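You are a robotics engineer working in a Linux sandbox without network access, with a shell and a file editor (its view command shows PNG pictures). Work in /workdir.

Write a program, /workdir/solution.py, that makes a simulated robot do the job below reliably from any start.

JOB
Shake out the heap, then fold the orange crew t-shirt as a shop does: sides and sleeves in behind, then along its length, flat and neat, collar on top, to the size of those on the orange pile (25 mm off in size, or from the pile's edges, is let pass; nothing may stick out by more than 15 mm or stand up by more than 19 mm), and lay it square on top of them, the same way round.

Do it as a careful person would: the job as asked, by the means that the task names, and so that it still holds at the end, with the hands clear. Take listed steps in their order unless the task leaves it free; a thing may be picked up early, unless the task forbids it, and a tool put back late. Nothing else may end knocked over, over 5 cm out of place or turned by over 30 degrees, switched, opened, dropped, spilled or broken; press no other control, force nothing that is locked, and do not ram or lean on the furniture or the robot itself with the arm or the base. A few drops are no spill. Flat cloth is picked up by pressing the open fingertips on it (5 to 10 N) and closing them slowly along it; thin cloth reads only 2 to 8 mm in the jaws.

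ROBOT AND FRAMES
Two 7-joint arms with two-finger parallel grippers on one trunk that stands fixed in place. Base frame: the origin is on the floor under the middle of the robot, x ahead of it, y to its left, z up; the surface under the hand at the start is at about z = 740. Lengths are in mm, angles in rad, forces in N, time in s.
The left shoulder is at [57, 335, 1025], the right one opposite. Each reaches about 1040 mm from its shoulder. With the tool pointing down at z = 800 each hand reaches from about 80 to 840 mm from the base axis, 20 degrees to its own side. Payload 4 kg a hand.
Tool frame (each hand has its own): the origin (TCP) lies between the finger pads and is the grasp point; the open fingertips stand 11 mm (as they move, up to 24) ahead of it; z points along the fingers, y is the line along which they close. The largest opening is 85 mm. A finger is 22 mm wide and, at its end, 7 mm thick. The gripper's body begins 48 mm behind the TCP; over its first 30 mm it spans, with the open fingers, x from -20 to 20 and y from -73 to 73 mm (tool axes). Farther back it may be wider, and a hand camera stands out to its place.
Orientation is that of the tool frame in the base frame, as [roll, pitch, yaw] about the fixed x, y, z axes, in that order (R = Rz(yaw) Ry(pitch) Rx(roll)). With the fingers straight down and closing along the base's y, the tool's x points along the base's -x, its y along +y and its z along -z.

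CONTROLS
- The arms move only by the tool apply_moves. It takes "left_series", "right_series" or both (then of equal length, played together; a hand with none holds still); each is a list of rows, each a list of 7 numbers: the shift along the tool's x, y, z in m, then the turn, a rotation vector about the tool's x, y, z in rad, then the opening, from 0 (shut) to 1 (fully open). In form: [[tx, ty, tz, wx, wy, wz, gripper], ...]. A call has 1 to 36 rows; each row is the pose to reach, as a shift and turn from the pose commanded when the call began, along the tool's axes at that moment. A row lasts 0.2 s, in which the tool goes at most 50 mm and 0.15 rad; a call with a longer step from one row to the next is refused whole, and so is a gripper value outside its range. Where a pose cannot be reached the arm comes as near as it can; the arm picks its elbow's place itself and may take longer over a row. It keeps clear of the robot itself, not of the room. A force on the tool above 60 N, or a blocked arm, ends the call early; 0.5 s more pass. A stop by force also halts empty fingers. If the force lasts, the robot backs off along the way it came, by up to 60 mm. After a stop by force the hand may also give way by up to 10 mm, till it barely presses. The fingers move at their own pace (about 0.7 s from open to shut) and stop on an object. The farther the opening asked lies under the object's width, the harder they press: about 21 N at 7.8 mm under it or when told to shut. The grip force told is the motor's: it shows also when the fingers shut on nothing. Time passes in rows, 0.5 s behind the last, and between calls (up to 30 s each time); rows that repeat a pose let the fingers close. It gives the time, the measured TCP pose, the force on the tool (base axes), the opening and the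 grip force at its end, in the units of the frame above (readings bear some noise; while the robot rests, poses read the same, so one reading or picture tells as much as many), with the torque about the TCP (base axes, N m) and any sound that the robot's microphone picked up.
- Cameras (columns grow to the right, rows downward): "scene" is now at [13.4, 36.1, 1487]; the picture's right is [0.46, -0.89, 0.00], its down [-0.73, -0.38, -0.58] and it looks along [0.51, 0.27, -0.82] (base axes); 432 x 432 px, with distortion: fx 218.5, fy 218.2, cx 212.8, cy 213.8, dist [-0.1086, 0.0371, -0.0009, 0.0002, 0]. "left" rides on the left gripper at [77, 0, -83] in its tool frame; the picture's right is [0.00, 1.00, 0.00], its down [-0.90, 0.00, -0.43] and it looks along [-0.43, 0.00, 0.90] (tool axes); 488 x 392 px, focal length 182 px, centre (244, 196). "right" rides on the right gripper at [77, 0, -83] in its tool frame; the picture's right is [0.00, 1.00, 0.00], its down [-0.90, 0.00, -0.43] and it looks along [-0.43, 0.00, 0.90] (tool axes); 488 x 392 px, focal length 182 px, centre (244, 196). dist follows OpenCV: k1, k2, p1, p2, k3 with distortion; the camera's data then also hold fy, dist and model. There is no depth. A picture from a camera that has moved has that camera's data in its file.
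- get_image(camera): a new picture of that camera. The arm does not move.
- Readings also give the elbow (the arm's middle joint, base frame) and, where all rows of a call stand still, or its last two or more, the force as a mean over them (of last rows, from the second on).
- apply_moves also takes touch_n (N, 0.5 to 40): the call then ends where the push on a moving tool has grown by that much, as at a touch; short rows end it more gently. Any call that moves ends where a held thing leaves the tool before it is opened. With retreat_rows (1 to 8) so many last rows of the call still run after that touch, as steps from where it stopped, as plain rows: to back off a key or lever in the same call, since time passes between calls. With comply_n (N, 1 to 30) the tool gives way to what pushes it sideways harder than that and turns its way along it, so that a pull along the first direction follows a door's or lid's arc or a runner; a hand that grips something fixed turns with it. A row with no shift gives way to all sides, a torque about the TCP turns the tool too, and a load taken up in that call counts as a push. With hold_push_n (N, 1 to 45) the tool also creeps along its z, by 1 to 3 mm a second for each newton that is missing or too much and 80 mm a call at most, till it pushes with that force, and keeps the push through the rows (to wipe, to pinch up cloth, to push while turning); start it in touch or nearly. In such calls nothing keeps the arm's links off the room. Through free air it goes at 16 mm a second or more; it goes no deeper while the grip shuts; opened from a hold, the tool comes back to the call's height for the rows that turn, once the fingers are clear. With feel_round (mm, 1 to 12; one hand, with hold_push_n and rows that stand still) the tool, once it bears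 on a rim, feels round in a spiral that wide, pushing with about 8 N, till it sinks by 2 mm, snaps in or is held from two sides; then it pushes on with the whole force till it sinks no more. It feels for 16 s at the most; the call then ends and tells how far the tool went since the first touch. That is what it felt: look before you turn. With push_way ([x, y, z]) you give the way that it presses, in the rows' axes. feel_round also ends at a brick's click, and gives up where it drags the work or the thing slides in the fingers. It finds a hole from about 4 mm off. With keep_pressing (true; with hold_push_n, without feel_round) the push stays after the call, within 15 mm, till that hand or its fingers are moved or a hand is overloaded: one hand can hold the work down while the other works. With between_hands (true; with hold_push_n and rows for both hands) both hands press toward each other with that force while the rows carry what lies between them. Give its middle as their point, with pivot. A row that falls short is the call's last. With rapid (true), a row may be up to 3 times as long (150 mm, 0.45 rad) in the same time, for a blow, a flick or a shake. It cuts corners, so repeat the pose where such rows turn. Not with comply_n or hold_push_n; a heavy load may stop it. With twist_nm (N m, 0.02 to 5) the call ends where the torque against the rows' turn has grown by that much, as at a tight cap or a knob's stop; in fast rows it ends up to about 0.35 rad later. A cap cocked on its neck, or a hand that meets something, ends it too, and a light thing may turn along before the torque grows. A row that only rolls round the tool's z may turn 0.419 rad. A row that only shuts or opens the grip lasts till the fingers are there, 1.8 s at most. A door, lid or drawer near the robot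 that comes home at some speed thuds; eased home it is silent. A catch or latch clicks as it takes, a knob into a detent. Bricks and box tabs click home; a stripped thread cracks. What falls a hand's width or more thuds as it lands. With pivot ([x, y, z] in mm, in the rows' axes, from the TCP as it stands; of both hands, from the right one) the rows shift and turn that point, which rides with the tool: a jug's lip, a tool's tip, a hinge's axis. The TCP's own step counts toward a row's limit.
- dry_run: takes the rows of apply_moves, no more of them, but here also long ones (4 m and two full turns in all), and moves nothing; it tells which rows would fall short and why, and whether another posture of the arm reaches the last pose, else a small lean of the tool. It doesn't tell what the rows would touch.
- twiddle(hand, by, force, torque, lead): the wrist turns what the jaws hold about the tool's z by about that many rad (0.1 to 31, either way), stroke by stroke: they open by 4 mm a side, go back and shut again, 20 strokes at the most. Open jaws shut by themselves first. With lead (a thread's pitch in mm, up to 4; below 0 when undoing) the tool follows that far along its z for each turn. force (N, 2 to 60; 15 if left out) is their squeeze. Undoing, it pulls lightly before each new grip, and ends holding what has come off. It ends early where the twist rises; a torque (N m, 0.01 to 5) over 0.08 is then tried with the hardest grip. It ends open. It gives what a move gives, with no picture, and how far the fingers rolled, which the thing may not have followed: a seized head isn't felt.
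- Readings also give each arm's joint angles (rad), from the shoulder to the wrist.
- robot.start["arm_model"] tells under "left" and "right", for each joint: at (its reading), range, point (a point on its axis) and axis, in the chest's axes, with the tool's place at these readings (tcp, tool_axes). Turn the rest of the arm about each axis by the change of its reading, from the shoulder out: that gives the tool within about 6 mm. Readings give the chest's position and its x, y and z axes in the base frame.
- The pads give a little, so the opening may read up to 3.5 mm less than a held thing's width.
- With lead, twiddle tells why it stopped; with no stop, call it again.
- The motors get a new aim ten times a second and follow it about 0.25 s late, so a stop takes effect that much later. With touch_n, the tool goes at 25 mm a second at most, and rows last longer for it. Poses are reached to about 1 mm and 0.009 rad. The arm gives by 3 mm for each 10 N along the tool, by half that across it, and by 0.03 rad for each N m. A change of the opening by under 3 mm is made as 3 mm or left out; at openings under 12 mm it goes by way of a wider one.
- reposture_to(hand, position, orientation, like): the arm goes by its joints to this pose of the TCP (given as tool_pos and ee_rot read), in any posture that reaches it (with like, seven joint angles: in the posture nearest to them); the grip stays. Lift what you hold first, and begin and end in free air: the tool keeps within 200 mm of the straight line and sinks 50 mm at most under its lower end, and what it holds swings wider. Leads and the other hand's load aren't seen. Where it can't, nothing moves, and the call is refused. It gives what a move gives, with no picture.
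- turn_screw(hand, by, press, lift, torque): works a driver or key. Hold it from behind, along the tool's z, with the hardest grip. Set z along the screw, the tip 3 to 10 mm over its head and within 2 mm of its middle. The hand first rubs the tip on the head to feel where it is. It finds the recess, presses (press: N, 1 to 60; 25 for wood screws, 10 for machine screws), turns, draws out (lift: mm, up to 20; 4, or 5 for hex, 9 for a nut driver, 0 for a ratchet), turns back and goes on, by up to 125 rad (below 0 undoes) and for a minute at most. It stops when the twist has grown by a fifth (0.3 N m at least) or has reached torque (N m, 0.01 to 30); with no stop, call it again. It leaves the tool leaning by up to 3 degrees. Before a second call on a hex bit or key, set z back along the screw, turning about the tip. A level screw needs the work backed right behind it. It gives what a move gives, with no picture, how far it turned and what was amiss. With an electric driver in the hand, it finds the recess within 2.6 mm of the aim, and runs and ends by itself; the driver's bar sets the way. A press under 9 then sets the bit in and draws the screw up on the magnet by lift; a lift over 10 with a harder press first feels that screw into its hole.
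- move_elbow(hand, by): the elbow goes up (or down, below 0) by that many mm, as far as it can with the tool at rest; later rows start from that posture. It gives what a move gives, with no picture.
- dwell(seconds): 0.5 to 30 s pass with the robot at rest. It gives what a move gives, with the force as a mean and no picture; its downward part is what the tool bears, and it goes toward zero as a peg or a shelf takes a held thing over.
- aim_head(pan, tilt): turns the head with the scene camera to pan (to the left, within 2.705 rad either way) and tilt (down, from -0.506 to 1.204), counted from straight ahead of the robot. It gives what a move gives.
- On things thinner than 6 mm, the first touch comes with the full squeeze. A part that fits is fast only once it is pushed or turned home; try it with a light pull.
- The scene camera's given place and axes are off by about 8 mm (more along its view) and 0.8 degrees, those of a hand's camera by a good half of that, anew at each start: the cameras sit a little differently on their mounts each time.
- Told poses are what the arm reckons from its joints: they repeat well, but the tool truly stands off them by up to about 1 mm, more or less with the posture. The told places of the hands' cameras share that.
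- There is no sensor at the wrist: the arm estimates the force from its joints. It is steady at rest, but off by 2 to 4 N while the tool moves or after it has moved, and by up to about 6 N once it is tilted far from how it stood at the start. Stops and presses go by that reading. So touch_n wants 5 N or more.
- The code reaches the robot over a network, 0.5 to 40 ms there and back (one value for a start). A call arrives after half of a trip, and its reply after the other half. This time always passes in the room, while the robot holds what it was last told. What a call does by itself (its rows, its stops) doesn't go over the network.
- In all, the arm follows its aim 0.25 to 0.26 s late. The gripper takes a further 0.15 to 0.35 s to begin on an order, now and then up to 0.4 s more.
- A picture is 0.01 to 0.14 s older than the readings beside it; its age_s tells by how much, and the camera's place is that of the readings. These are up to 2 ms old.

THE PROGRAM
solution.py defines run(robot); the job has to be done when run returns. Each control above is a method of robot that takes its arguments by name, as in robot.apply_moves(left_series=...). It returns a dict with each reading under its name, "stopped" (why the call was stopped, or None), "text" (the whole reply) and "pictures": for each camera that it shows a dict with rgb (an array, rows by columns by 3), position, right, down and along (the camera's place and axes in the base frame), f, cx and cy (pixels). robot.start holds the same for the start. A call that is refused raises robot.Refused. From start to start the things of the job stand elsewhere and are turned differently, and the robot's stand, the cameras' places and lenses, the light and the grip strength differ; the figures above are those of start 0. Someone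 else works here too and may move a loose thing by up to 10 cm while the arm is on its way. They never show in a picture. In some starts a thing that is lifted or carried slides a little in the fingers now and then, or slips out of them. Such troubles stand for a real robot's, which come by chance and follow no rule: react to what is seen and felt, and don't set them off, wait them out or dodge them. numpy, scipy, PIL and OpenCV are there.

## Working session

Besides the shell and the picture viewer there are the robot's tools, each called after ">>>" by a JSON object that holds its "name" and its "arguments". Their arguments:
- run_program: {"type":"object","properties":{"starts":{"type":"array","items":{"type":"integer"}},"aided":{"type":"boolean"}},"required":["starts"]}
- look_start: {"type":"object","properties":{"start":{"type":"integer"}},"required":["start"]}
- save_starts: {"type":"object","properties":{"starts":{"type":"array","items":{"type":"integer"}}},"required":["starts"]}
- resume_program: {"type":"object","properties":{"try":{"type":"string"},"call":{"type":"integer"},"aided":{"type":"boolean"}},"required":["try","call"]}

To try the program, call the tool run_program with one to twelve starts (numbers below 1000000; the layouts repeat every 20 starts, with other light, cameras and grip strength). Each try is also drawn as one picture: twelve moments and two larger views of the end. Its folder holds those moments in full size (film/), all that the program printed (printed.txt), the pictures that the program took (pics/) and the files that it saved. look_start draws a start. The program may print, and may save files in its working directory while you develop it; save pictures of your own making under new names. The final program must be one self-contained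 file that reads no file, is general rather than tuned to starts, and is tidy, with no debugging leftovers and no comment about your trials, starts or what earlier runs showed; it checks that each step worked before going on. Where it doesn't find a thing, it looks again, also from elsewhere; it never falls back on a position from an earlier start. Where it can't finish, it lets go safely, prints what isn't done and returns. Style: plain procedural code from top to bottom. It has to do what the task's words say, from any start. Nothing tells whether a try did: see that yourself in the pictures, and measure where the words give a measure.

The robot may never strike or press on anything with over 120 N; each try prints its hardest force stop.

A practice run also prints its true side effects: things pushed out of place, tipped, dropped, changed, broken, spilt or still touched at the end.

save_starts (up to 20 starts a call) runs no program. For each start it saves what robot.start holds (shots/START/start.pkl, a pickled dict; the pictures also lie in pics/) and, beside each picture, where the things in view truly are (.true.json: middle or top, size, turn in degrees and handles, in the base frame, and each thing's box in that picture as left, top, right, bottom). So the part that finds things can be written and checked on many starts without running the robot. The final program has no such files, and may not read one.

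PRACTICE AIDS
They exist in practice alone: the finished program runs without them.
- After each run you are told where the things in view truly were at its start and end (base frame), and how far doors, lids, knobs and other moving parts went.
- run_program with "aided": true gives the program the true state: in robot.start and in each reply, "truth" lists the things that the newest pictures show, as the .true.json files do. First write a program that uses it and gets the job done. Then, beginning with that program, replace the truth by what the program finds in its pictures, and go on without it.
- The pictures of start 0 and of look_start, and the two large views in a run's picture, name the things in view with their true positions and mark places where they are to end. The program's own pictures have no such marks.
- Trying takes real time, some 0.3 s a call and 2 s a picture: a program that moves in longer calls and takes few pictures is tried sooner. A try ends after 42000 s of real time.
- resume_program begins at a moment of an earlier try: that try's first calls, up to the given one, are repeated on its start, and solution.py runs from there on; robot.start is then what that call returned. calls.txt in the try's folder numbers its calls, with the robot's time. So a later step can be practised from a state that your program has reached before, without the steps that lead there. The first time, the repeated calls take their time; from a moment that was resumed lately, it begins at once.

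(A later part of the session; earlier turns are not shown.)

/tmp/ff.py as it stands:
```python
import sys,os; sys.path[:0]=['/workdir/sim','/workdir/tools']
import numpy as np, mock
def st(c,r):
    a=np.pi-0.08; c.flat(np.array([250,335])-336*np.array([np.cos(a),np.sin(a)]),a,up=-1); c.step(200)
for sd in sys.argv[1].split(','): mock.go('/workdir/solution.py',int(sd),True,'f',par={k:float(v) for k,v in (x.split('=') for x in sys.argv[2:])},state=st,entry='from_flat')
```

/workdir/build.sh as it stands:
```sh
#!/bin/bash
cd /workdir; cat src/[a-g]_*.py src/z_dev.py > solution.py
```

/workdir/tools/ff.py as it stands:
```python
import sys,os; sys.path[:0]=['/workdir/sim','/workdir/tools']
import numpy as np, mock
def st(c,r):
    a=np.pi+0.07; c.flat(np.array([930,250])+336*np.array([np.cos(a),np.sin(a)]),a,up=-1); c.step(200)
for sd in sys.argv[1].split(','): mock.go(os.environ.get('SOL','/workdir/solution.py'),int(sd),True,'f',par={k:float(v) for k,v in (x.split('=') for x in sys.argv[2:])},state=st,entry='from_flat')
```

```bash
cd /workdir; ls; ./build.sh; wc -l solution.py src/*; nproc; free -g
```

```text
build.sh
data
exp
final.sh
lg.sh
loc.sh
local
old
pics
pr.sh
runs
shots
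sim
solution.py
src
start0
tools
view
   1466 solution.py
    148 src/a_head.py
    127 src/b_motion.py
    204 src/c_vision.py
    134 src/d_fit.py
    279 src/e_steps.py
    358 src/f_fold.py
    133 src/g_run.py
      0 src/old
     83 src/z_dev.py
   2932 total
2
               total        used        free      shared  buff/cache   available
Mem:               3           0           3           0           0           3
Swap:              0           0           0wc: src/old: Is a directory
```

```bash
cd /workdir; ./final.sh /tmp/final.py; cat /tmp/final.py | sed -n 1,520p
```

```text
"""Shake out the heaped t-shirt, fold it as a shop does and lay it on the pile."""

import re

import cv2
import numpy as np
from scipy.ndimage import gaussian_filter1d
from scipy.spatial import cKDTree
from scipy.spatial.transform import Rotation

HANDS = ("left", "right")
OTHER = {"left": "right", "right": "left"}
SIDE = {"left": 1.0, "right": -1.0}
SHOULDER = {"left": np.array([57.0, 335.0, 1025.0]), "right": np.array([57.0, -335.0, 1025.0])}
HAND_LENGTH = 310.0  # from the wrist to the tool's origin
CAMERA_ON_HAND = np.array([77.0, 0.0, -83.0])
JAWS = 85.0
TABLE = 740.0
TABLE_EDGE = 245.0
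PILE_RIM = TABLE + 32  # the height at which the pile's upper shirt is widest
UP = np.array([0.0, 0.0, 1.0])
TIME_LIMIT = 180.0  # after so many seconds the shirt is not shaken out anew

state = {}  # the robot, its last reply, each hand's commanded pose, and the pile


class Setback(Exception):
    """A step did not work, so that the shirt has to be looked at afresh."""


class Snag(Setback):
    """The folded corner of the hem did not open out, but the shirt still lies along its diagonal."""


class DeadEnd(Exception):
    """The job cannot be finished."""


# ---------------------------------------------------------------- geometry

def unit(vector):
    vector = np.asarray(vector, float)
    return vector / max(np.linalg.norm(vector), 1e-9)


def heading(angle):
    return np.array([np.cos(angle), np.sin(angle)])


def angle_of(vector):
    return float(np.arctan2(vector[1], vector[0]))


def wrapped(angle):
    return (angle + np.pi) % (2 * np.pi) - np.pi


def distance(a, b):
    return float(np.linalg.norm(np.subtract(a, b)))


def at_height(spots, z):
    spots = np.asarray(spots, float)[..., :2]
    return np.concatenate([spots, np.full(spots.shape[:-1] + (1,), z)], -1)


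def turned(points, angle):
    c, s = np.cos(angle), np.sin(angle)
    return np.asarray(points, float) @ np.array([[c, s], [-s, c]])


def placed(frame, points):
    """Table places of points given in a flat frame."""
    return turned(points, frame["angle"]) + frame["origin"]


def mirrored(point, line):
    along = unit(line[1] - line[0])
    return 2 * (line[0] + (point - line[0]) @ along * along) - point


def unplaced(frame, points):
    return turned(np.asarray(points, float) - frame["origin"], -frame["angle"])


def rotation(vector):
    return Rotation.from_rotvec(vector).as_matrix()


def turn_between(first, second):
    return Rotation.from_matrix(first.T @ second).as_rotvec()


def azimuth(hand, point):
    return angle_of(np.asarray(point[:2]) - SHOULDER[hand][:2])


def pointing(yaw, lean=0.0, toward=None):
    """Fingers down with the tool's x at yaw, then leant toward a bearing (by default the yaw)."""
    toward = yaw if toward is None else toward
    upright = rotation(yaw * UP) @ np.diag([1.0, -1.0, -1.0])
    return rotation(lean * np.array([np.sin(toward), -np.cos(toward), 0.0])) @ upright


def tilt_and_yaw(axes):
    """An orientation as the turn that leans it from upright, and its yaw."""
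    tilt = unit(np.cross(axes[:, 2], UP)) * np.arccos(np.clip(-axes[2, 2], -1, 1))
    return tilt, angle_of((rotation(-tilt) @ axes)[:, 0])


def wrist_span(hand, point, axes):
    return distance(point - HAND_LENGTH * axes[:, 2], SHOULDER[hand])


def uncramped(hand, pose):
    """The pose, tipped where need be so that the wrist stays as far ahead of its shoulder as the elbow asks."""
    cramp = max(275.0 - wrist_span(hand, pose["at"], pose["axes"]), 0.0)
    return {**pose, "axes": rotation([0.0, cramp / 240, 0.0]) @ pose["axes"]}


def in_air(hand, point, yaw=None):
    """A pose in free air, leaning away from the shoulder as far as the reach asks."""
    point, away = np.asarray(point, float), azimuth(hand, point)
    choices = [pointing(away if yaw is None else yaw, lean, away) for lean in np.arange(0, 1.56, 0.03)]
    return {"at": point, "axes": min(choices, key=lambda axes: max(wrist_span(hand, point, axes), 630.0))}


def tips_ahead(width):
    """How far the fingertips stand ahead of the tool's origin at an opening."""
    return 11 + 55 * (np.sqrt(1 - (0.652 - (JAWS - width) / 114) ** 2) - 0.758)


def table_axes(hand, spot, yaw=None, least=0.0):
    """An orientation with both fingertips level that reaches the spot, its yaw near the one asked."""
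    away = azimuth(hand, spot)
    off = 0.0 if yaw is None else wrapped(2 * (yaw - away)) / 2
    choices = [pointing(away + share * off, lean) for share in np.linspace(1, 0, 11) for lean in np.arange(least, 1.07, 0.02)]
    return min(choices, key=lambda axes: max(wrist_span(hand, tips_on(spot, TABLE, axes)["at"], axes), 712.0))


def within_reach(hand, spots, reach=975.0):
    spots = np.asarray(spots)
    return (np.linalg.norm(spots - SHOULDER[hand][:2], axis=-1) < reach) & (spots[..., 0] > TABLE_EDGE + 5)


def tips_on(spot, z, axes, width=5.0):
    """The pose in which the lowest edge of the fingertips is at height z over the spot."""
    return {"at": at_height(spot, z + 11 * abs(axes[2, 0])) - tips_ahead(width) * axes[:, 2], "axes": axes}


# ---------------------------------------------------------------- motion

def measured(hand):
    reply = state["reply"]
    return {"at": np.array(reply[hand + "_tool_pos"], float),
            "axes": Rotation.from_euler("xyz", reply[hand + "_ee_rot"]).as_matrix()}


def lag(hand, pose):
    """How far the hand is from a pose, in mm; a radian counts as 150 mm."""
    now = measured(hand)
    return max(distance(now["at"], pose["at"]), 150 * np.linalg.norm(turn_between(now["axes"], pose["axes"])))


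def note(reply):
    """Keep a reply; a hand that is not where it was sent goes on from where it is."""
    state["reply"] = reply
    for hand in HANDS:
        if lag(hand, state[hand]) > 8:
            state[hand].update(measured(hand))


def waypoints(legs, speed):
    """Cut legs into rows. A leg names, for either hand, a new place, axes or opening."""
    hands = [hand for hand in HANDS if any(hand in leg for leg in legs)]
    rows = {hand: [dict(state[hand])] for hand in hands}
    for leg in legs:
        starts = {hand: rows[hand][-1] for hand in hands}
        ends = {hand: uncramped(hand, {**starts[hand], **leg.get(hand, {})}) for hand in hands}
        turns = {hand: turn_between(starts[hand]["axes"], ends[hand]["axes"]) for hand in hands}
        way = max(distance(starts[hand]["at"], ends[hand]["at"]) for hand in hands)
        turn = max(np.linalg.norm(turns[hand]) for hand in hands)
        count = int(np.ceil(max(leg.get("rows", 1), way / (0.2 * leg.get("speed", speed)), turn / 0.3)))
        for hand in hands:
            start, end = starts[hand], ends[hand]
            rows[hand] += [{"at": start["at"] + share * (end["at"] - start["at"]),
                            "axes": start["axes"] @ rotation(share * turns[hand]),
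                            "open": start["open"] + share * (end["open"] - start["open"])}
                           for share in np.arange(1, count + 1) / count]
    return {hand: rows[hand][1:] for hand in hands}


def send(rows, **options):
    """Send one call's rows; gives the reason why it was stopped, if it was."""
    series = {}
    for hand, poses in rows.items():
        at, axes = state[hand]["at"], state[hand]["axes"]
        series[hand + "_series"] = [[*(axes.T @ (pose["at"] - at) / 1000).tolist(),
                                     *turn_between(axes, pose["axes"]).tolist(),
                                     float(np.clip(pose["open"] / JAWS, 0, 1))] for pose in poses]
    try:
        reply = state["robot"].apply_moves(**series, **options)
    except state["robot"].Refused as refusal:
        raise Setback("a move was refused: %s" % refusal) from None
    for hand, poses in rows.items():
        state[hand] = dict(poses[-1])
    note(reply)
    if reply["stopped"] or not options.get("rapid"):
        for hand in rows:
            state[hand].update(measured(hand))
    return reply["stopped"]


def play(rows):
    """Run one call's rows. Where some of the cloth leaves the fingers but they still hold, go on."""
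    keeping = [hand for hand in HANDS if holds(hand) and (hand not in rows or rows[hand][-1]["open"] == 0)]
    for _ in range(3):
        stopped = send(rows, rapid=True)
        if not stopped:
            return
        row = re.search(r"row (\d+).*left the tool", stopped)
        if not row or not all(holds(hand) for hand in keeping):
            break
        legs = [dict(zip(rows, poses)) for poses in zip(*rows.values())]
        rows = waypoints(legs[min(int(row[1]), len(legs)) - 1:], 650.0)
    raise Setback("a move was stopped: %s" % stopped)


def move(*legs, speed=450.0):
    """Run legs in calls of a few seconds each, and make sure that the hands arrive."""
    rows = waypoints(legs, speed)
    count = len(next(iter(rows.values())))
    for part in np.array_split(np.arange(count), int(np.ceil(count / 15))):
        play({hand: [poses[row] for row in part] for hand, poses in rows.items()})
        goals = {hand: poses[part[-1]] for hand, poses in rows.items()}
        if max(lag(hand, goals[hand]) for hand in goals) > 10:
            play({hand: poses[:36] for hand, poses in waypoints([goals, {}], 250.0).items()})
        if max(lag(hand, goals[hand]) for hand in goals) > 40:
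            raise Setback("a hand could not get to its place")


def repose(hand, pose):
    """Take the arm to a pose by its joints, with the elbow up and the wrist untwisted."""
    easy = [-SIDE[hand] * azimuth(hand, pose["at"]), 0.3, 0.0, 1.3, 0.0, 1.1, 0.0]
    try:
        note(state["robot"].reposture_to(hand=hand, position=pose["at"].tolist(), like=easy,
                                         orientation=Rotation.from_matrix(pose["axes"]).as_euler("xyz").tolist()))
    except state["robot"].Refused as refusal:
        print("The %s arm keeps its posture, as %s" % (hand, refusal))
    state[hand].update(measured(hand))


def untwist(hand):
    """Bring back an arm that has wound itself toward the end of a joint's range."""
    joints = state["reply"][hand + "_joint angles"]
    if abs(joints[2]) > 1.3 or abs(joints[4]) > 1.7:
        repose(hand, state[hand])


def shifted(hands, shift):
    return {hand: {"at": state[hand]["at"] + shift} for hand in hands}


def holds(hand):
    return state[hand]["open"] == 0 and state["reply"][hand + "_gripper_width"] > 1.0


def carry(hands, *legs, speed=450.0):
    """Move, and make sure that these hands still hold the cloth."""
    move(*legs, speed=speed)
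    if not all(holds(hand) for hand in hands):
        raise Setback("the cloth slipped from the fingers")


# ---------------------------------------------------------------- pictures

CELL = 3.0
GRID = np.stack(np.meshgrid(np.arange(150, 1050, CELL), np.arange(-620, 840, CELL), indexing="ij"), -1)
ORANGE = 0.19


def snap(camera):
    """A picture, with how orange each pixel is and which pixels the hand's open fingers leave free."""
    reply = state["robot"].get_image(camera=camera)
    picture = prepared(reply["pictures"][camera], camera)
    return {**picture, **state["head"]} if camera == "scene" else picture


def prepared(picture, camera):
    colour = cv2.GaussianBlur(picture["rgb"].astype(np.float32), (0, 0), 0.6)
    rows, columns = np.indices(colour.shape[:2])
    below, aside = rows - picture["cy"], np.abs(columns - picture["cx"])
    free = (below < 22 + 0.4 * np.maximum(aside - 115, 0)) | ((aside < 48) & (below < 105)) | (camera == "scene")
    return {**picture, "free": free.astype(np.float32), "shade": np.log(colour[..., 0] + 10),
            "orange": (colour[..., 0] - colour[..., 2]) / (colour.sum(-1) + 20)}


def pixels(picture, points):
    """Columns and rows at which points appear; off the picture for those that do not."""
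    ray = np.asarray(points, float) - picture["position"]
    depth = np.maximum(ray @ picture["along"], 1.0)
    x, y = ray @ picture["right"] / depth, ray @ picture["down"] / depth
    r2 = x * x + y * y
    k1, k2, p1, p2, k3 = picture["dist"] if picture.get("dist") is not None else np.zeros(5)
    gain = 1 + k1 * r2 + k2 * r2 ** 2 + k3 * r2 ** 3
    column = picture["cx"] + picture["f"] * (x * gain + 2 * p1 * x * y + p2 * (r2 + 2 * x * x))
    row = picture["cy"] + picture.get("fy", picture["f"]) * (y * gain + p1 * (r2 + 2 * y * y) + 2 * p2 * x * y)
    return [np.where((depth < 20) | (r2 > 3.5), -9, value).astype(np.float32) for value in (column, row)]


def orange_at(pictures, points):
    """How orange a grid of points looks in the first picture that shows each; zero where none does."""
    orange = np.zeros(points.shape[:2], np.float32)
    for picture in reversed(pictures):
        place = pixels(picture, points)
        shown = cv2.remap(picture["free"], *place, cv2.INTER_LINEAR) > 0.99
        orange = np.where(shown, cv2.remap(picture["orange"], *place, cv2.INTER_LINEAR), orange)
    return orange


def orange_level(orange):
    """The level that parts cloth from its surroundings."""
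    return max(ORANGE, 0.5 * np.median(orange[orange > ORANGE])) if np.any(orange > ORANGE) else ORANGE


def patches(orange, places, smallest):
    """The orange patches of a grid: outline, area, middle and the places of the lettering on each."""
    cell = distance(places[0, 0], places[0, 1])
    mask = cv2.morphologyEx((orange > orange_level(orange)).astype(np.uint8), cv2.MORPH_OPEN, np.ones((3, 3), np.uint8))
    found = []
    for contour in cv2.findContours(mask, cv2.RETR_EXTERNAL, cv2.CHAIN_APPROX_NONE)[0]:
        filled = cv2.fillPoly(np.zeros_like(mask), [contour], 1)
        if filled.sum() * cell ** 2 > smallest:
            inner = cv2.erode(filled, np.ones((9, 9), np.uint8)) > 0
            pale = inner & (orange < 0.8 * np.median(orange[filled > 0]))
            found.append({"outline": places[contour[:, 0, 1], contour[:, 0, 0]], "area": filled.sum() * cell ** 2,
                          "middle": places[filled > 0].mean(0), "lettering": places[pale]})
    return found


def shirt_in(pictures, z=TABLE + 4):
    """The shirt as it lies on the table, told apart from the pile."""
    orange = orange_at(pictures, at_height(GRID, z))
    orange[np.all(np.abs(unplaced(state["pile"], GRID)) < state["pile"]["size"] / 2 + [35, 25], -1)] = 0
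    found = [patch for patch in patches(orange, GRID, 4000) if patch["outline"][:, 1].max() > state["pile"]["origin"][1] + 100]
    if not found:
        raise Setback("the shirt is not to be seen on the table")
    return max(found, key=lambda patch: patch["area"])


def hanging_in(picture, below, across):
    """The cloth that hangs in the upright plane through a point, as (offset along across, height)."""
    places = np.stack(np.meshgrid(np.arange(-520, 520, 4.0), np.arange(TABLE - 120, below[2] + 40, 4.0), indexing="ij"), -1)
    points = at_height(below, 0) + places[..., :1] * at_height(across, 0) + places[..., 1:] * UP
    orange = orange_at([picture], points)
    ray = points - picture["position"]
    for z in (TABLE, state["pile"]["top"]):
        behind = picture["position"][:2] + ray[..., :2] * (z - picture["position"][2]) / np.minimum(ray[..., 2:], -1)
        orange[np.all(np.abs(unplaced(state["pile"], behind)) < state["pile"]["size"] / 2 + 32, -1)] = 0
    found = [patch for patch in patches(orange, places, 9000) if patch["outline"][:, 1].max() > below[2] - 300]
    if not found:
        raise Setback("no cloth hangs from the hands")
    return max(found, key=lambda patch: patch["area"])


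def rectangle_of(outline):
    """The frame of an oblong patch: its middle, the bearing of its long side and its size."""
    corners = cv2.boxPoints(cv2.minAreaRect(outline.astype(np.float32))).astype(float)
    long_side = max(corners[1] - corners[0], corners[2] - corners[1], key=np.linalg.norm)
    frame = {"origin": corners.mean(0), "angle": wrapped(2 * angle_of(long_side)) / 2}
    for _ in range(3):
        local = unplaced(frame, outline)
        half = np.ptp(local, axis=0) / 2
        sides = [np.polyfit(*local[(np.abs(local[:, 0]) < 0.7 * half[0]) & (s * local[:, 1] > 0)].T, 1) for s in (-1, 1)]
        frame = {"origin": placed(frame, [(local[:, 0].min() + local[:, 0].max()) / 2, (sides[0][1] + sides[1][1]) / 2]),
                 "angle": frame["angle"] + (sides[0][0] + sides[1][0]) / 2}
    return {**frame, "size": np.array([2 * half[0], sides[1][1] - sides[0][1]])}


def tip_of(outline, direction, inset):
    """A place to pinch, just inside the outline's farthest point in a direction."""
    tip = outline[np.argmax(outline @ direction)]
    near = outline[np.linalg.norm(outline - tip, axis=1) < 50]
    return tip - inset * unit(unit(tip - near.mean(0)) + 0.5 * np.asarray(direction))


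def behind_arms(picture, points):
    """Which of these points an arm may hide from the head's camera."""
    links = []
    for hand in HANDS:
        pose = measured(hand)
        joints = [SHOULDER[hand], state["reply"][hand + "_elbow"],
                  *(pose["at"] + pose["axes"] @ point for point in ([0, 0, -HAND_LENGTH], [40, 0, -170], [25, 0, -70]))]
        links += [np.linspace(first, second, 14) for first, second in zip(joints, joints[1:])]
    arms, rays = np.vstack(links) - picture["position"], points - picture["position"]
    along = rays @ arms.T / np.linalg.norm(rays, axis=1, keepdims=True)
    return ((arms ** 2).sum(1) - along ** 2).min(1) < 66 ** 2


def edge_gaps(picture, points, normals, z, reach):
    """How far out along each normal the cloth's edge lies from each point; NaN where none shows."""
    steps = np.arange(-reach, reach + 1, 2.0)
    orange = orange_at([picture], at_height(points[:, None] + steps[:, None] * normals[:, None], z))
    level = 0.5 * np.median(orange[orange > ORANGE]) if np.any(orange > ORANGE) else ORANGE
    ends = (orange[:, :-1] > level) & (orange[:, 1:] <= level)
    last = ends.shape[1] - 1 - ends[:, ::-1].argmax(1)
    inside, outside = (orange[np.arange(len(points)), last + step] for step in (0, 1))
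    shown = ends.any(1) & ~behind_arms(picture, at_height(points + steps[last, None] * normals, z))
    return np.where(shown, steps[last] + 2 * (inside - level) / np.maximum(inside - outside, 1e-6), np.nan)


def bow_of(gaps):
    """The parabola through gaps that are spaced from -1 to 1; some of them are NaN and some are stray."""
    seen = np.isfinite(gaps)
    if seen.sum() < 6:
        return np.zeros(3)
    rows, curve = np.vander(np.linspace(-1, 1, len(gaps))[seen], 3), np.array([0, 0, np.median(gaps[seen])])
    for width in (30, 20, 12, 9):
        weighted = rows.T / (1 + ((gaps[seen] - rows @ curve) / width) ** 2) ** 2
        curve = np.linalg.solve(weighted @ rows + np.diag([0.2, 0.05, 1e-6]), weighted @ gaps[seen])
    return curve


def adjust_head_camera(shirt):
    """Correct the head camera's place, so that it sees the shirt's outline where the hand's camera does."""
    picture = snap("scene")
    rim, normals = resample(shirt["outline"], 10)
    gaps = edge_gaps(picture, rim, normals, TABLE + 4, 36)
    rim, normals, gaps = (values[np.isfinite(gaps)] for values in (rim, normals, gaps))
    rays = at_height(rim + gaps[:, None] * normals, TABLE + 4) - picture["position"]

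    def misses(change):
        place, ways = picture["position"] + 8 * change[:3], rays @ rotation(0.012 * change[3:]).T
        hits = place + ways * (TABLE + 4 - place[2]) / ways[:, 2:]
        return ((hits[:, :2] - rim) * normals).sum(1)

    effects = np.stack([misses(step) - misses(np.zeros(6)) for step in np.eye(6)], 1)
    change = np.zeros(6)
    for width in (20, 12, 8, 6, 4, 4, 3, 3):
        weighted = effects.T / (1 + (misses(change) / width) ** 2) ** 2
        change -= np.linalg.solve(weighted @ effects + 30 * np.eye(6), weighted @ misses(change) + 30 * change)
    state["head"] = {"position": picture["position"] + 8 * change[:3],
                     **{axis: rotation(0.012 * change[3:]) @ picture[axis] for axis in ("right", "down", "along")}}


def faint_line(picture, frame, start, along, across, reach, marks):
    """How far across from a start a faint line on the cloth lies; marks pairs offsets from it with their brightness."""
    offsets, lengths = np.arange(-reach - 10, reach + 11.0), np.linspace(0, 1, 45)
    responses = []
    for slope in np.arange(-14, 15, 2):
        local = start + lengths[:, None, None] * (along + slope * np.array(across)) + offsets[:, None] * across
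        shade = cv2.remap(picture["shade"], *pixels(picture, at_height(placed(frame, local), TABLE + 8)), cv2.INTER_LINEAR)
        response = sum(weight * np.roll(gaussian_filter1d(shade, 1.5, axis=1), -offset, axis=1) for offset, weight in marks)
        responses.append(np.sort(response, axis=0)[8:-8].mean(0)[10:-10])
    return np.max(responses, axis=0).argmax() - reach


def heights_at(pictures, places, levels):
    """The height of the cloth over a grid of places: the level at which two pictures, side by side, show the same grain.

    Where they match at no level, the lowest is given; small high spots are taken for mismatches.
    """
    def blurred(image, width):
        return cv2.GaussianBlur(image, (0, 0), width)

    grains = [picture["shade"] - gaussian_filter1d(picture["shade"], 2, axis=1) for picture in pictures]
    grains = [grain / np.sqrt(blurred(grain ** 2, 2.5) + 2e-5) for grain in grains]
    likeness = []
    for z in levels:
        a, b = (cv2.remap(grain, *pixels(picture, at_height(places, z)), cv2.INTER_CUBIC) for grain, picture in zip(grains, pictures))
        likeness.append(blurred(a * b, 5) / np.sqrt(blurred(a * a, 5) * blurred(b * b, 5) + 1e-9))
    best = np.where(np.max(likeness, axis=0) > 0.45, np.argmax(likeness, axis=0), 0).astype(np.uint8)
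    return blurred(levels[cv2.morphologyEx(cv2.medianBlur(best, 9), cv2.MORPH_OPEN, np.ones((15, 15), np.uint8))], 3)


# ---------------------------------------------------------------- the shirt's pattern

# Half the outline of the shirt lying flat, as (across from the middle, up from the hem).
HALF_PATTERN = np.array([(0, 656), (25, 657), (50, 662), (75, 673), (140, 641), (210, 616), (371, 515),
                         (298, 391), (250, 398), (243, 0), (0, 0)], float)
PATTERN = np.vstack([HALF_PATTERN[::-1], HALF_PATTERN[1:-1] * [-1, 1]])
HALF_WIDTH, LENGTH, LETTERING = 243.0, 673.0, 457.0


def resample(polygon, step, smooth=7.0):
    """Evenly spaced points round a closed polygon, and their outward normals."""
    closed = np.vstack([polygon, polygon[:1]]).astype(float)
    along = np.r_[0, np.cumsum(np.linalg.norm(np.diff(closed, axis=0), axis=1))]
    marks = np.linspace(0, along[-1], max(int(along[-1] / step), 8), endpoint=False)
    points = np.stack([np.interp(marks, along, closed[:, k]) for k in (0, 1)], 1)
    tangent = gaussian_filter1d(points, smooth / step, axis=0, order=1, mode="wrap")
    normals = np.sign(cv2.contourArea(points.astype(np.float32), True)) * tangent[:, ::-1] * [1, -1]
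    return points, normals / (np.linalg.norm(normals, axis=1, keepdims=True) + 1e-9)


EDGE, EDGE_NORMALS = resample(PATTERN, 10)
EDGE_WEIGHT = np.where(EDGE[:, 1] < 380, 0.55, np.where(np.abs(EDGE[:, 0]) < 90, 2.0, 1.2))


def settle(fit, rim, normals):
    """Slide and turn the pattern onto a rim, noting how well each point of its edge is met."""
    fit, tree = dict(fit), cKDTree(np.hstack([rim, 22 * normals]))
    for width in (24, 18, 14, 12, 10, 10, 10):
        points = placed(fit, EDGE)
        far, i = tree.query(np.hstack([points, 22 * turned(EDGE_NORMALS, fit["angle"])]))
        fit["met"] = np.exp(-0.5 * (far / width) ** 2)
        weight = fit["met"] + 1e-6
        middle = weight @ points / weight.sum()
        arm = points - middle
        rows = np.c_[normals[i], (arm[:, 0] * normals[i, 1] - arm[:, 1] * normals[i, 0]) / 200]
        gap = ((rim[i] - points) * normals[i]).sum(1)
        step = np.linalg.solve(rows.T @ (rows * weight[:, None]) + 0.3 * np.eye(3), rows.T @ (gap * weight))
        fit["origin"] = turned(fit["origin"] - middle, step[2] / 200) + middle + step[:2]
        fit["angle"] += step[2] / 200
    return fit


def depth_in(polygon, points):
    """How far each point lies inside the polygon; below zero outside."""
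    polygon = np.asarray(polygon, np.float32)
```

```bash
cd /workdir; (TL=30 timeout 500 python3 sim/mock.py solution.py 1 > /tmp/m1.out 2>&1 &) ; sed 's/width - 80/width - 180/' solution.py > /tmp/x.py; (SOL=/tmp/x.py timeout 550 python3 tools/ff.py 2 > /tmp/f2.out 2>&1 &); sed -n 521,960p /tmp/final.py
```

```text
    return np.array([cv2.pointPolygonTest(polygon, (float(x), float(y)), True) for x, y in points])


def filling(outline, step):
    low = outline.min(0)
    mask = np.zeros(((outline.max(0) - low) / step).astype(int) + 2, np.uint8)
    cv2.fillPoly(mask, [np.round((outline - low) / step).astype(np.int32)[:, ::-1]], 1)
    return np.argwhere(mask) * step + low


def best_spot(shirt, frame, hand, direction, margin, reach=1005.0):
    """The place that the hand reaches, a margin inside the outline, that lies farthest in a direction of the frame."""
    places = filling(shirt["outline"], CELL)
    places = places[(cKDTree(shirt["outline"]).query(places)[0] > margin) & within_reach(hand, places, reach)]
    if not len(places):
        raise Setback("the shirt is out of reach")
    local = unplaced(frame, places)
    return local[np.argmax(local @ direction)]


def fit_pattern(shirt):
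    """The pose of the pattern that explains most of the outline of a partly open shirt."""
    rim, normals = resample(shirt["outline"], 4)
    guesses = []
    for angle in np.arange(0, 2 * np.pi, 0.07):
        i, j = np.nonzero(turned(EDGE_NORMALS, angle) @ normals[::2].T > 0.94)
        cells = np.round((rim[::2][j] - turned(EDGE - [0, LETTERING], angle)[i]) / 12).astype(int)
        low = cells.min(0)
        votes = np.zeros(cells.max(0) - low + 1, np.float32)
        np.add.at(votes, tuple((cells - low).T), EDGE_WEIGHT[i])
        votes = cv2.GaussianBlur(votes, (0, 0), 0.9)
        best = np.unravel_index(votes.argmax(), votes.shape)
        guesses.append((votes.max(), angle, (best + low) * 12.0 - turned([0, LETTERING], angle)))
    inner = filling(shirt["outline"], 15)
    fits = []
    for _, angle, origin in sorted(guesses, key=lambda guess: -guess[0])[:36]:
        fit = settle({"angle": angle, "origin": origin}, rim, normals)
        spill = np.mean(depth_in(PATTERN, unplaced(fit, inner)) < -15)
        in_band = np.all(np.abs(unplaced(fit, shirt["lettering"]) - [0, LETTERING]) < [110, 40], axis=1)
        fit["ink"] = in_band.sum() * CELL ** 2
        fit["score"] = 10 * fit["met"] @ EDGE_WEIGHT - 2500 * spill + min(fit["ink"] / 8, 150)
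        fits.append(fit)
    return max(fits, key=lambda fit: fit["score"])


def anchored(frame, shirt, direction, level):
    """The frame, tied to the part of the outline that lies beyond a level in one of its directions."""
    rim, normals = resample(unplaced(frame, shirt["outline"]), 8)
    part = rim @ direction > level
    return {**frame, "rim": rim[part], "normals": normals[part]}


def follow(frame, picture):
    """Where an anchored frame has slid to, as the head's camera sees it, and what share of its rim is in place."""
    rim, normals = placed(frame, frame["rim"]), turned(frame["normals"], frame["angle"])
    gaps, middle = edge_gaps(picture, rim, normals, TABLE + 5, 44), rim.mean(0)
    effects = np.c_[normals, (turned(rim - middle, np.pi / 2) * normals).sum(1) / 200]
    step = np.zeros(3)
    for width in (25, 16, 11, 8, 6, 6):
        weight = np.nan_to_num(1 / (1 + ((gaps - effects @ step) / width) ** 2) ** 2)
        step = np.linalg.solve(effects.T * weight @ effects + np.diag([1.5, 1.5, 25]), effects.T * weight @ np.nan_to_num(gaps))
    in_view = max(np.sum(~behind_arms(picture, at_height(rim, TABLE))), 20)
    return {**frame, "origin": turned(frame["origin"] - middle, step[2] / 200) + middle + step[:2],
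            "angle": frame["angle"] + step[2] / 200, "in place": weight.sum() / in_view}


def edges_across(local, side, levels):
    """How far across the outline's left (side 1) or right (-1) edge lies at some levels up."""
    bands = [side * local[np.abs(local[:, 1] - level) < 8, 0] for level in levels]
    if sum(len(band) > 0 for band in bands) < 0.8 * len(bands):
        raise Setback("the shirt has lost its shape")
    return np.interp(levels, *np.transpose([(level, side * band.max()) for level, band in zip(levels, bands) if len(band)]))


def edge_line(local, side, up):
    """Slope and offset of that edge within a range up."""
    levels = np.linspace(*up, 12)
    return np.polyfit(levels, edges_across(local, side, levels), 1)


def edge_at(local, across, sense):
    """How far up (sense 1) or down (-1) the outline reaches at a place across."""
    near = local[np.abs(local[:, 0] - across) < 12, 1]
    if not len(near):
        raise Setback("the shirt has lost its shape")
    return sense * np.max(sense * near)


# ---------------------------------------------------------------- handling cloth

LAYER = 2.0
PARKED = {"left": (480, 660, 1150), "right": (420, -340, 1200)}


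def camera_over(hand, spot, z, yaw=None, lean=0.42):
    """The pose, with open jaws, that puts the hand's camera at a height over a spot."""
    axes = pointing(azimuth(hand, spot) if yaw is None else yaw, lean)
    return {"at": at_height(spot, z) - axes @ CAMERA_ON_HAND, "axes": axes, "open": JAWS}


def go_and_look(poses):
    """Take empty hands to poses from which to look; where an arm is in its own way, it goes by its joints."""
    try:
        move(poses, {}, speed=650.0)
    except Setback:
        for hand in poses:
            repose(hand, poses[hand])


def picture_from_above(spot, yaw=0.0):
    """The right hand's picture of what lies at a spot; always taken alike, so that one correction of its place fits all."""
    go_and_look({"left": {**in_air("left", PARKED["left"]), "open": JAWS},
                 "right": camera_over("right", np.minimum(spot - 30 * heading(yaw), [760, 150]), 1230, yaw, 0.15)})
    picture = snap("right")
    return {**picture, "position": picture["position"] + state["correction"]}


def look():
    """Take the empty hands up, and find the shirt with their cameras."""
    poses = {"left": camera_over("left", (345, 380), 1400, 0.0, 0.41), "right": camera_over("right", (400, 60), 1300, 0.7)}
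    poses = {hand: poses[hand] for hand in HANDS if not holds(hand)}
    go_and_look(poses)
    pictures = [snap(hand) for hand in poses]
    shirt = {**shirt_in(pictures), "picture": pictures[0]}
    if shirt["area"] > 165000 and not state["head"]:
        adjust_head_camera(shirt)
    for hand in poses:
        untwist(hand)
    return shirt


def pressing(hand, spot, level, axes, width, force):
    """The pose in which fingertips that have just been set down at a level press with about a force."""
    excess = state["reply"][hand + "_wrist_force"][2] - force
    return tips_on(spot, max(level + np.clip(excess / 3.3, -3.0, 10.0), TABLE + 1.0) - 1.0, axes, width)


def press_and_shut(spots, axes, width, layers, force):
    """Set the open fingertips on the cloth, close them along it and lift a little."""
    level = TABLE + LAYER * layers - 2.5
    above = {hand: {**tips_on(spots[hand], level + 70, axes[hand], width), "open": width} for hand in spots}
    above.update({hand: in_air(hand, PARKED[hand]) for hand in HANDS if hand not in spots and not holds(hand)})
    move(above, {}, {**{hand: tips_on(spots[hand], level, axes[hand], width) for hand in spots}, "speed": 200.0}, speed=650.0)
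    down = {hand: pressing(hand, spots[hand], level, axes[hand], width / 2, force)["at"] for hand in spots}
    move({hand: {"at": down[hand] - 3 * np.cross(axes[hand][:, 1], UP), "open": 0.6 * width} for hand in spots},
         {hand: {"at": down[hand], "open": 0.0} for hand in spots})
    move({"rows": 3}, shifted(spots, 25 * UP))


def pinch(spots, axes, inward, width, layers=2, force=8.0, tilt=0.0, thickness=(1.0, JAWS)):
    """Pinch the cloth at a spot for each hand, till it has a thickness in the jaws.

    With too little a hand tries again harder and farther in, with too much more lightly.
    With a tilt, the outer finger stands lower than the inner one, and scoops up the edge.
    """
    closing = {hand: axes[hand][:, 1] * np.sign(axes[hand][:2, 1] @ (inward - spots[hand])) for hand in spots}
    axes = {hand: rotation(tilt * np.cross(closing[hand], UP)) @ axes[hand] for hand in spots}
    wanting, effort = list(spots), 0
    for attempt in range(5):
        again = {hand: spots[hand] + 8 * max(effort, 0) * unit(inward - spots[hand]) for hand in wanting}
        press_and_shut(again, axes, min(width * 1.22 ** max(effort, 0), JAWS), layers, force + 2 * effort)
        got = {hand: state["reply"][hand + "_gripper_width"] for hand in spots}
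        wanting = [hand for hand in spots if not thickness[0] < got[hand] < thickness[1]]
        if not wanting or attempt >= 2 and all(holds(hand) for hand in spots) or attempt == 4:
            break
        if any(holds(hand) for hand in wanting):
            spread_out(wanting, TABLE + LAYER * layers, width, 40)
        effort += 1 if got[wanting[0]] <= thickness[0] else -1
    if not all(holds(hand) for hand in spots):
        let_go(list(spots))
        raise Setback("the fingers closed on nothing")


def let_go(hands, away=(0.0, 0.0), width=40.0):
    """Open the jaws where they are, and take them up clear of the cloth."""
    move({hand: {"open": width} for hand in hands}, shifted(hands, at_height(away, 4)), shifted(hands, at_height(away, 100)), speed=300.0)


def spread_out(hands, level, width=52.0, rise=100):
    """Let go by opening the fingertips while they press, which draws the pinched cloth flat again."""
    spots = {hand: fingertips(hand)[:2] for hand in hands}
    move({hand: tips_on(spots[hand], level, state[hand]["axes"]) for hand in hands}, speed=150.0)
    down = {hand: pressing(hand, spots[hand], level, state[hand]["axes"], width / 2, 6.0) for hand in hands}
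    move(down, {hand: {"open": width} for hand in hands}, {hand: {"at": down[hand]["at"] + rise * UP} for hand in hands}, speed=300.0)


def shake(hands, times):
    carry(hands, *[shifted(hands, -110 * UP), shifted(hands, 0 * UP)] * times, {"rows": 2}, speed=600.0)


def abreast(middle, z, span, bearing):
    """Both hands in the air, span apart, across a bearing."""
    poses = {hand: in_air(hand, at_height(middle + SIDE[hand] * span / 2 * heading(bearing + np.pi / 2), z + 20), bearing + state["yaws"][hand])
             for hand in HANDS}
    return {hand: {**pose, "at": pose["at"] - 20 * UP - tips_ahead(5) * pose["axes"][:, 2]} for hand, pose in poses.items()}


def fingertips(hand):
    return state[hand]["at"] + tips_ahead(5) * state[hand]["axes"][:, 2]


def hands_apart():
    return distance(fingertips("left"), fingertips("right"))


# ---------------------------------------------------------------- shaking out

HANGING_HEIGHT = 1545.0
LAID_BEARING = -0.68  # the way in which the shirt is drawn out at the last
# For each hand: where it lets the shirt hang, the way it then draws it, and where the other hand waits.
DRAWING = {"left": ((590, 100), 1.6, (480, -260)), "right": ((450, 255), -0.42, (520, 640))}


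def take_lowest_point(hand):
    """Hang and shake the shirt from one hand, trail it onto the table, and pinch its end with the other.

    Gives the length of cloth between the hands.
    """
    other = OTHER[hand]
    spot, bearing, aside = DRAWING[hand]
    spot, way = np.array(spot, float), heading(bearing)
    legs = [shifted([hand], 80 * UP), {hand: in_air(hand, at_height(spot, 1150)), other: in_air(other, at_height(aside, 1080))}]
    if holds(other):
        legs += [{other: {"open": JAWS}}]
    carry([hand], *legs, {hand: in_air(hand, at_height(spot, HANGING_HEIGHT))}, speed=600.0)
    for arm in HANDS:
        untwist(arm)
    shake([hand], 2)
    picture = snap("scene")
    across = heading(angle_of(spot - picture["position"][:2]) + np.pi / 2)
    length = np.clip(HANGING_HEIGHT - hanging_in(picture, state[hand]["at"], across)["outline"][:, 1].min(), 380, 740)
    for again in (False, True):
        trail = [{hand: in_air(hand, at_height(spot + gone * way, TABLE + length - sunk))} for gone, sunk in ((50, 5), (200, 80), (420, 175))]
        trail[-1][other] = camera_over(other, spot + 185 * way - 110 * heading(azimuth(other, spot)), 1140)
        back = [{other: in_air(other, at_height(aside, 1080))}, {hand: in_air(hand, at_height(spot, TABLE + length + 150)), "rows": 7}]
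        carry([hand], *back * again, *trail, {}, speed=400.0)
        tip = tip_of(shirt_in([snap(other)])["outline"], -way, 18)
        trailing = distance(tip, fingertips(hand)[:2])
        length = fingertips(hand)[2] - TABLE + 0.65 * trailing
        if trailing > 130:
            break
        length -= 70
    if not within_reach(other, tip) or trailing < 100:
        raise Setback("the end of the shirt is out of reach")
    axes = table_axes(other, tip, bearing)
    if other == "left":  # turned about, so that its wrist has room to turn with the shirt later
        move({other: {"axes": pointing(1.2)}}, speed=650.0)
        axes = table_axes(other, tip, bearing - 0.25) @ rotation(np.pi * UP)
    state["yaws"][other] = np.pi / 2 if other == "left" else 0.0
    pinch({other: tip}, {other: axes}, tip + 100 * way, 50.0)
    return length


def raise_between(slack, taut):
    """Lift the shirt between both hands, stretch it from a slack span till it pulls, and shake it.

    Gives the span, and how far the shirt hangs down.
    """
    middle, z = np.array([540.0, 340.0]), 1430.0
    carry(HANDS, shifted(HANDS, 70 * UP), abreast(middle, 1130, min(slack, hands_apart() + 100), 0.0),
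          abreast(middle, z, slack, 0.0), {}, speed=550.0)
    pulled = send(waypoints([abreast(middle, z, taut, 0.0)], 50.0), touch_n=6.0)
    span = hands_apart() - 14 * bool(pulled)
    wide, low = abreast(middle, z, span, 0.0), abreast(middle, z - 110, span, 0.0)
    carry(HANDS, wide, low, wide, low, wide, {"rows": 2}, speed=600.0)
    lowest = hanging_in(snap("scene"), at_height(middle, z), np.array([0.0, 1.0]))["outline"][:, 1].min()
    return span, np.clip(z - lowest, 300, 620)


def lay_down(span, depth):
    """Lower the hanging shirt till it touches and draw it out flat, turning so that its collar comes near.

    The left hand lets go; the right one holds on, just above the pile's height.
    """
    anchor, reach = np.array([376.0, 595.0]), min(depth, 430)
    course = [(-50, depth + 35, -0.2), (-35, depth - 10, -0.24), (55, depth - 40, -0.43),
              (0.5 * reach, 0.55 * depth, -0.66), (reach - 110, 125, LAID_BEARING), (reach, 62, LAID_BEARING)]
    legs = [abreast(anchor + gone * heading(bearing) - 138 * heading(bearing + np.pi / 2), TABLE + height, span, bearing)
            for gone, height, bearing in course]
    corner = legs[-1]["left"]["at"][:2] + tips_ahead(5) * legs[-1]["left"]["axes"][:2, 2]
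    legs[-1]["left"] = tips_on(corner, TABLE + 25, table_axes("left", corner, state["yaws"]["left"] + LAID_BEARING))
    carry(HANDS, {**legs[0], "rows": 7}, {"rows": 2})
    carry(HANDS, *legs[1:-1], {**legs[-1], "speed": 250.0}, speed=350.0)
    spread_out(["left"], TABLE + 5)


def lay_from_far_ends(hand, hangs):
    """From a hold at any point, find far ends of the shirt by hanging it at least so often, and lay it out between two of them."""
    for hung in range(1, 6):
        length = take_lowest_point(hand)
        hand = OTHER[hand]
        if hand == "left" and hung >= hangs and length > 560:
            break
    lay_down(*raise_between(min(length - 60, 650), min(length + 110, 720)))


def lay_from_same_ends():
    """While the right hand holds on, take the diagonal's other end again, shake the shirt and lay it out anew."""
    along = heading(LAID_BEARING + np.pi / 2)
    tip = tip_of(look()["outline"], along, 18)
    if distance(tip, fingertips("right")[:2]) < 600 or not within_reach("left", tip):
        raise Setback("the diagonal's far end is gone")
    pinch({"left": tip}, {"left": table_axes("left", tip, state["yaws"]["left"] + LAID_BEARING)}, tip - 100 * along, 50.0)
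    lay_down(*raise_between(650, 720))


def take_with(hand, spot, inward):
    other = OTHER[hand]
    move({other: in_air(other, PARKED[other]), hand: in_air(hand, at_height(spot, 1000))}, speed=650.0)
    pinch({hand: spot}, {hand: table_axes(hand, spot, angle_of(spot - inward))}, inward, 50.0, layers=3)
    state["yaws"][hand] = 0.0


def take_anywhere(shirt, bearing=None):
    """Pinch the outline where it sticks out farthest, toward a bearing if one is given."""
    rim = np.array([point for point in shirt["outline"] if any(within_reach(hand, point) for hand in HANDS)])
    if not len(rim):
        raise Setback("the shirt is out of reach")
    rays = rim - shirt["middle"]
    best = np.argmax(np.linalg.norm(rays, axis=1) if bearing is None else rays @ heading(bearing))
    spot = tip_of(rim[np.linalg.norm(rim - rim[best], axis=1) < 60], unit(rays[best]), 20)
    take_with("right" if distance(spot, SHOULDER["right"][:2]) < 880 else "left", spot, shirt["middle"])


def lies_on_diagonal(shirt, fit):
    """Whether the shirt lies flat and face down, but for one corner of the hem that is folded over its back."""
    if fit["score"] < 850 or fit["ink"] > 300 or abs(wrapped(fit["angle"] - np.pi / 2 - 0.08)) > 0.25 or not holds("right"):
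        return False
    local, levels = unplaced(fit, shirt["outline"]), np.linspace(70, 400, 23)
    crease = edge_line(local, -1, (120, 380))
    crooked = np.std(edges_across(local, -1, levels) - np.polyval(edge_line(local, -1, (70, 400)), levels))
    return abs(np.polyval(crease, 247)) < 45 and abs(crease[0] + 1.0) < 0.27 and crooked < 8.5


def shake_out(snagged):
    """Open the shirt out until it lies on its diagonal; gives it and the pattern's place.

    Hanging the shirt three times over gives the right hand a new hold, at the end of a sleeve.
    """
    hangs = 1
    while True:
        held = [hand for hand in HANDS if holds(hand)]
        if snagged and held == ["right"]:
            lay_from_same_ends()
        elif held:
            lay_from_far_ends(held[0], hangs)
            hangs = 3 if hangs == 1 else 1
        shirt, snagged = look(), False
        fit = fit_pattern(shirt)
        if lies_on_diagonal(shirt, fit):
            return shirt, fit
        check_time()
        if not holds("right"):
            heaped = shirt["area"] < 70000
            hangs = 1 if heaped else 3
            take_anywhere(shirt, None if heaped else np.pi + 0.9)


# ---------------------------------------------------------------- folding

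SIDE_LEVELS = np.linspace(20, 615, 44)  # the levels above the hem at which the sides' creases are checked
OPENED_CORNER = np.array([-168.0, 30.0])  # where in the pattern the hand brings the folded corner of the hem


def arch(first, target, start, end, height, rise=400.0):
    """Poses along an arch on which a flap hangs without pulling, turning from one orientation to another."""
    (tilt, yaw), (last_tilt, last_yaw) = tilt_and_yaw(start), tilt_and_yaw(end)
    return [tips_on(first + share * (target - first), TABLE + height + min(0.42 * distance(target, first) * np.sin(np.pi * share), rise),
                    rotation(tilt + share * (last_tilt - tilt)) @ pointing(yaw + share * wrapped(last_yaw - yaw)))
            for share in np.linspace(0.125, 1, 8)]


def swing_over(arches):
    """Carry what the hands hold along an arch for each, slowing down at the end."""
    legs = [dict(zip(arches, poses)) for poses in zip(*arches.values())]
    carry(list(arches), *legs[:-1], {**legs[-1], "speed": 200.0}, {}, speed=450.0)


def fold_over(anchor, crease, outward, grips, slack, ending, layers):
    """Carry what the hands hold over a crease's places in an anchored frame, till the cloth folds there, and let go.

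    grips are the places where the held cloth would lie flat, slack is what the bend takes up on the way
    of each hand, and ending gives the last orientation of a hand that has to turn with the cloth.
    The middle of a side's crease is drawn in when it is taut and bulges when it is slack, which the right hand evens out.
    """
    start, out = {hand: state[hand]["axes"] for hand in HANDS}, turned(outward, anchor["angle"])
    ends = placed(follow(anchor, snap("scene")), crease[[0, len(crease) // 2, -1]])
    along, half = unit(ends[2] - ends[0]), distance(ends[0], ends[2]) / 2
    targets = {hand: mirrored(grips[hand], line) + slack[hand] * out for hand, line in zip(HANDS, (ends[:2], ends[1:]))}
    way_back, first = {hand: [] for hand in HANDS}, 0
    for _ in range(4):
        arches = {hand: arch(grips[hand], targets[hand], start[hand], ending.get(hand, table_axes(hand, targets[hand], None, 0.55)),
                             LAYER * layers + 12) for hand in HANDS}
        swing_over({hand: way_back[hand] + arches[hand][first:] for hand in HANDS})
        picture = snap("scene")
        frame = follow(anchor, picture)
        gaps = edge_gaps(picture, placed(frame, crease), np.tile(out, (len(crease), 1)), TABLE + 1.6 * layers, 70)
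        bow = bow_of(gaps)
        short = {hand: np.polyval(bow, np.clip((targets[hand] - ends[1]) @ along / half, -0.85, 0.85)) for hand in HANDS}
        waist = bow[0]
        overdrawn = min(short.values()) < -11 or waist > 11
        if max(short.values()) < 8 and waist > -12 and not overdrawn:
            break
        for hand in HANDS:
            targets[hand] = targets[hand] - np.clip(1.9 * short[hand], -80, 80) * out
        targets["right"] -= np.clip(2.5 * waist, -30, 50) * (abs(waist) > 8) * along
        first = 3 if overdrawn else 6
        way_back = {hand: arches[hand][-2:first - 2:-1] for hand in HANDS}
    move(shifted(HANDS, -7 * UP), speed=150.0)
    let_go(HANDS, -38 * out, 24.0)
    return frame


def held_places():
    return {hand: fingertips(hand)[:2] for hand in HANDS}


def pinch_flap(fit, corner, sleeve):
    """Pinch the folded corner of the hem alone; gives how far from the corner that worked.

    With too little in the jaws the hand tries harder. Where the sleeve's edge follows a short pull,
    the cloth beneath is caught too, so the hand lays it back and goes on along the side's edge.
    """
    def sleeve_gaps():
        return edge_gaps(snap("scene"), placed(fit, sleeve["rim"]), turned(sleeve["normals"], fit["angle"]), TABLE + 5, 44)

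    back, effort, pull = 0, 0, at_height(turned([-22, -26], fit["angle"]), 20)
    for _ in range(6):
        spot, before = placed(fit, corner - [back, 0] - 5.6 * effort), np.nan_to_num(sleeve_gaps())
        press_and_shut({"left": spot}, {"left": table_axes("left", spot, 1.5)}, 25.0 * 1.22 ** effort, 5.1, 2.0 + 2 * effort)
        enough = state["reply"]["left_gripper_width"] > 1.7
        if enough:
            move(shifted(["left"], pull), {})
            drawn = before - sleeve_gaps()
            if holds("left") and np.sum(drawn > 3.5) <= np.sum(drawn < 3.5):
                return back
            move(shifted(["left"], -pull))
        if holds("left"):
            spread_out(["left"], TABLE + LAYER * 5.1, 25.0, 40)
            back = (back + 24) % 72
```

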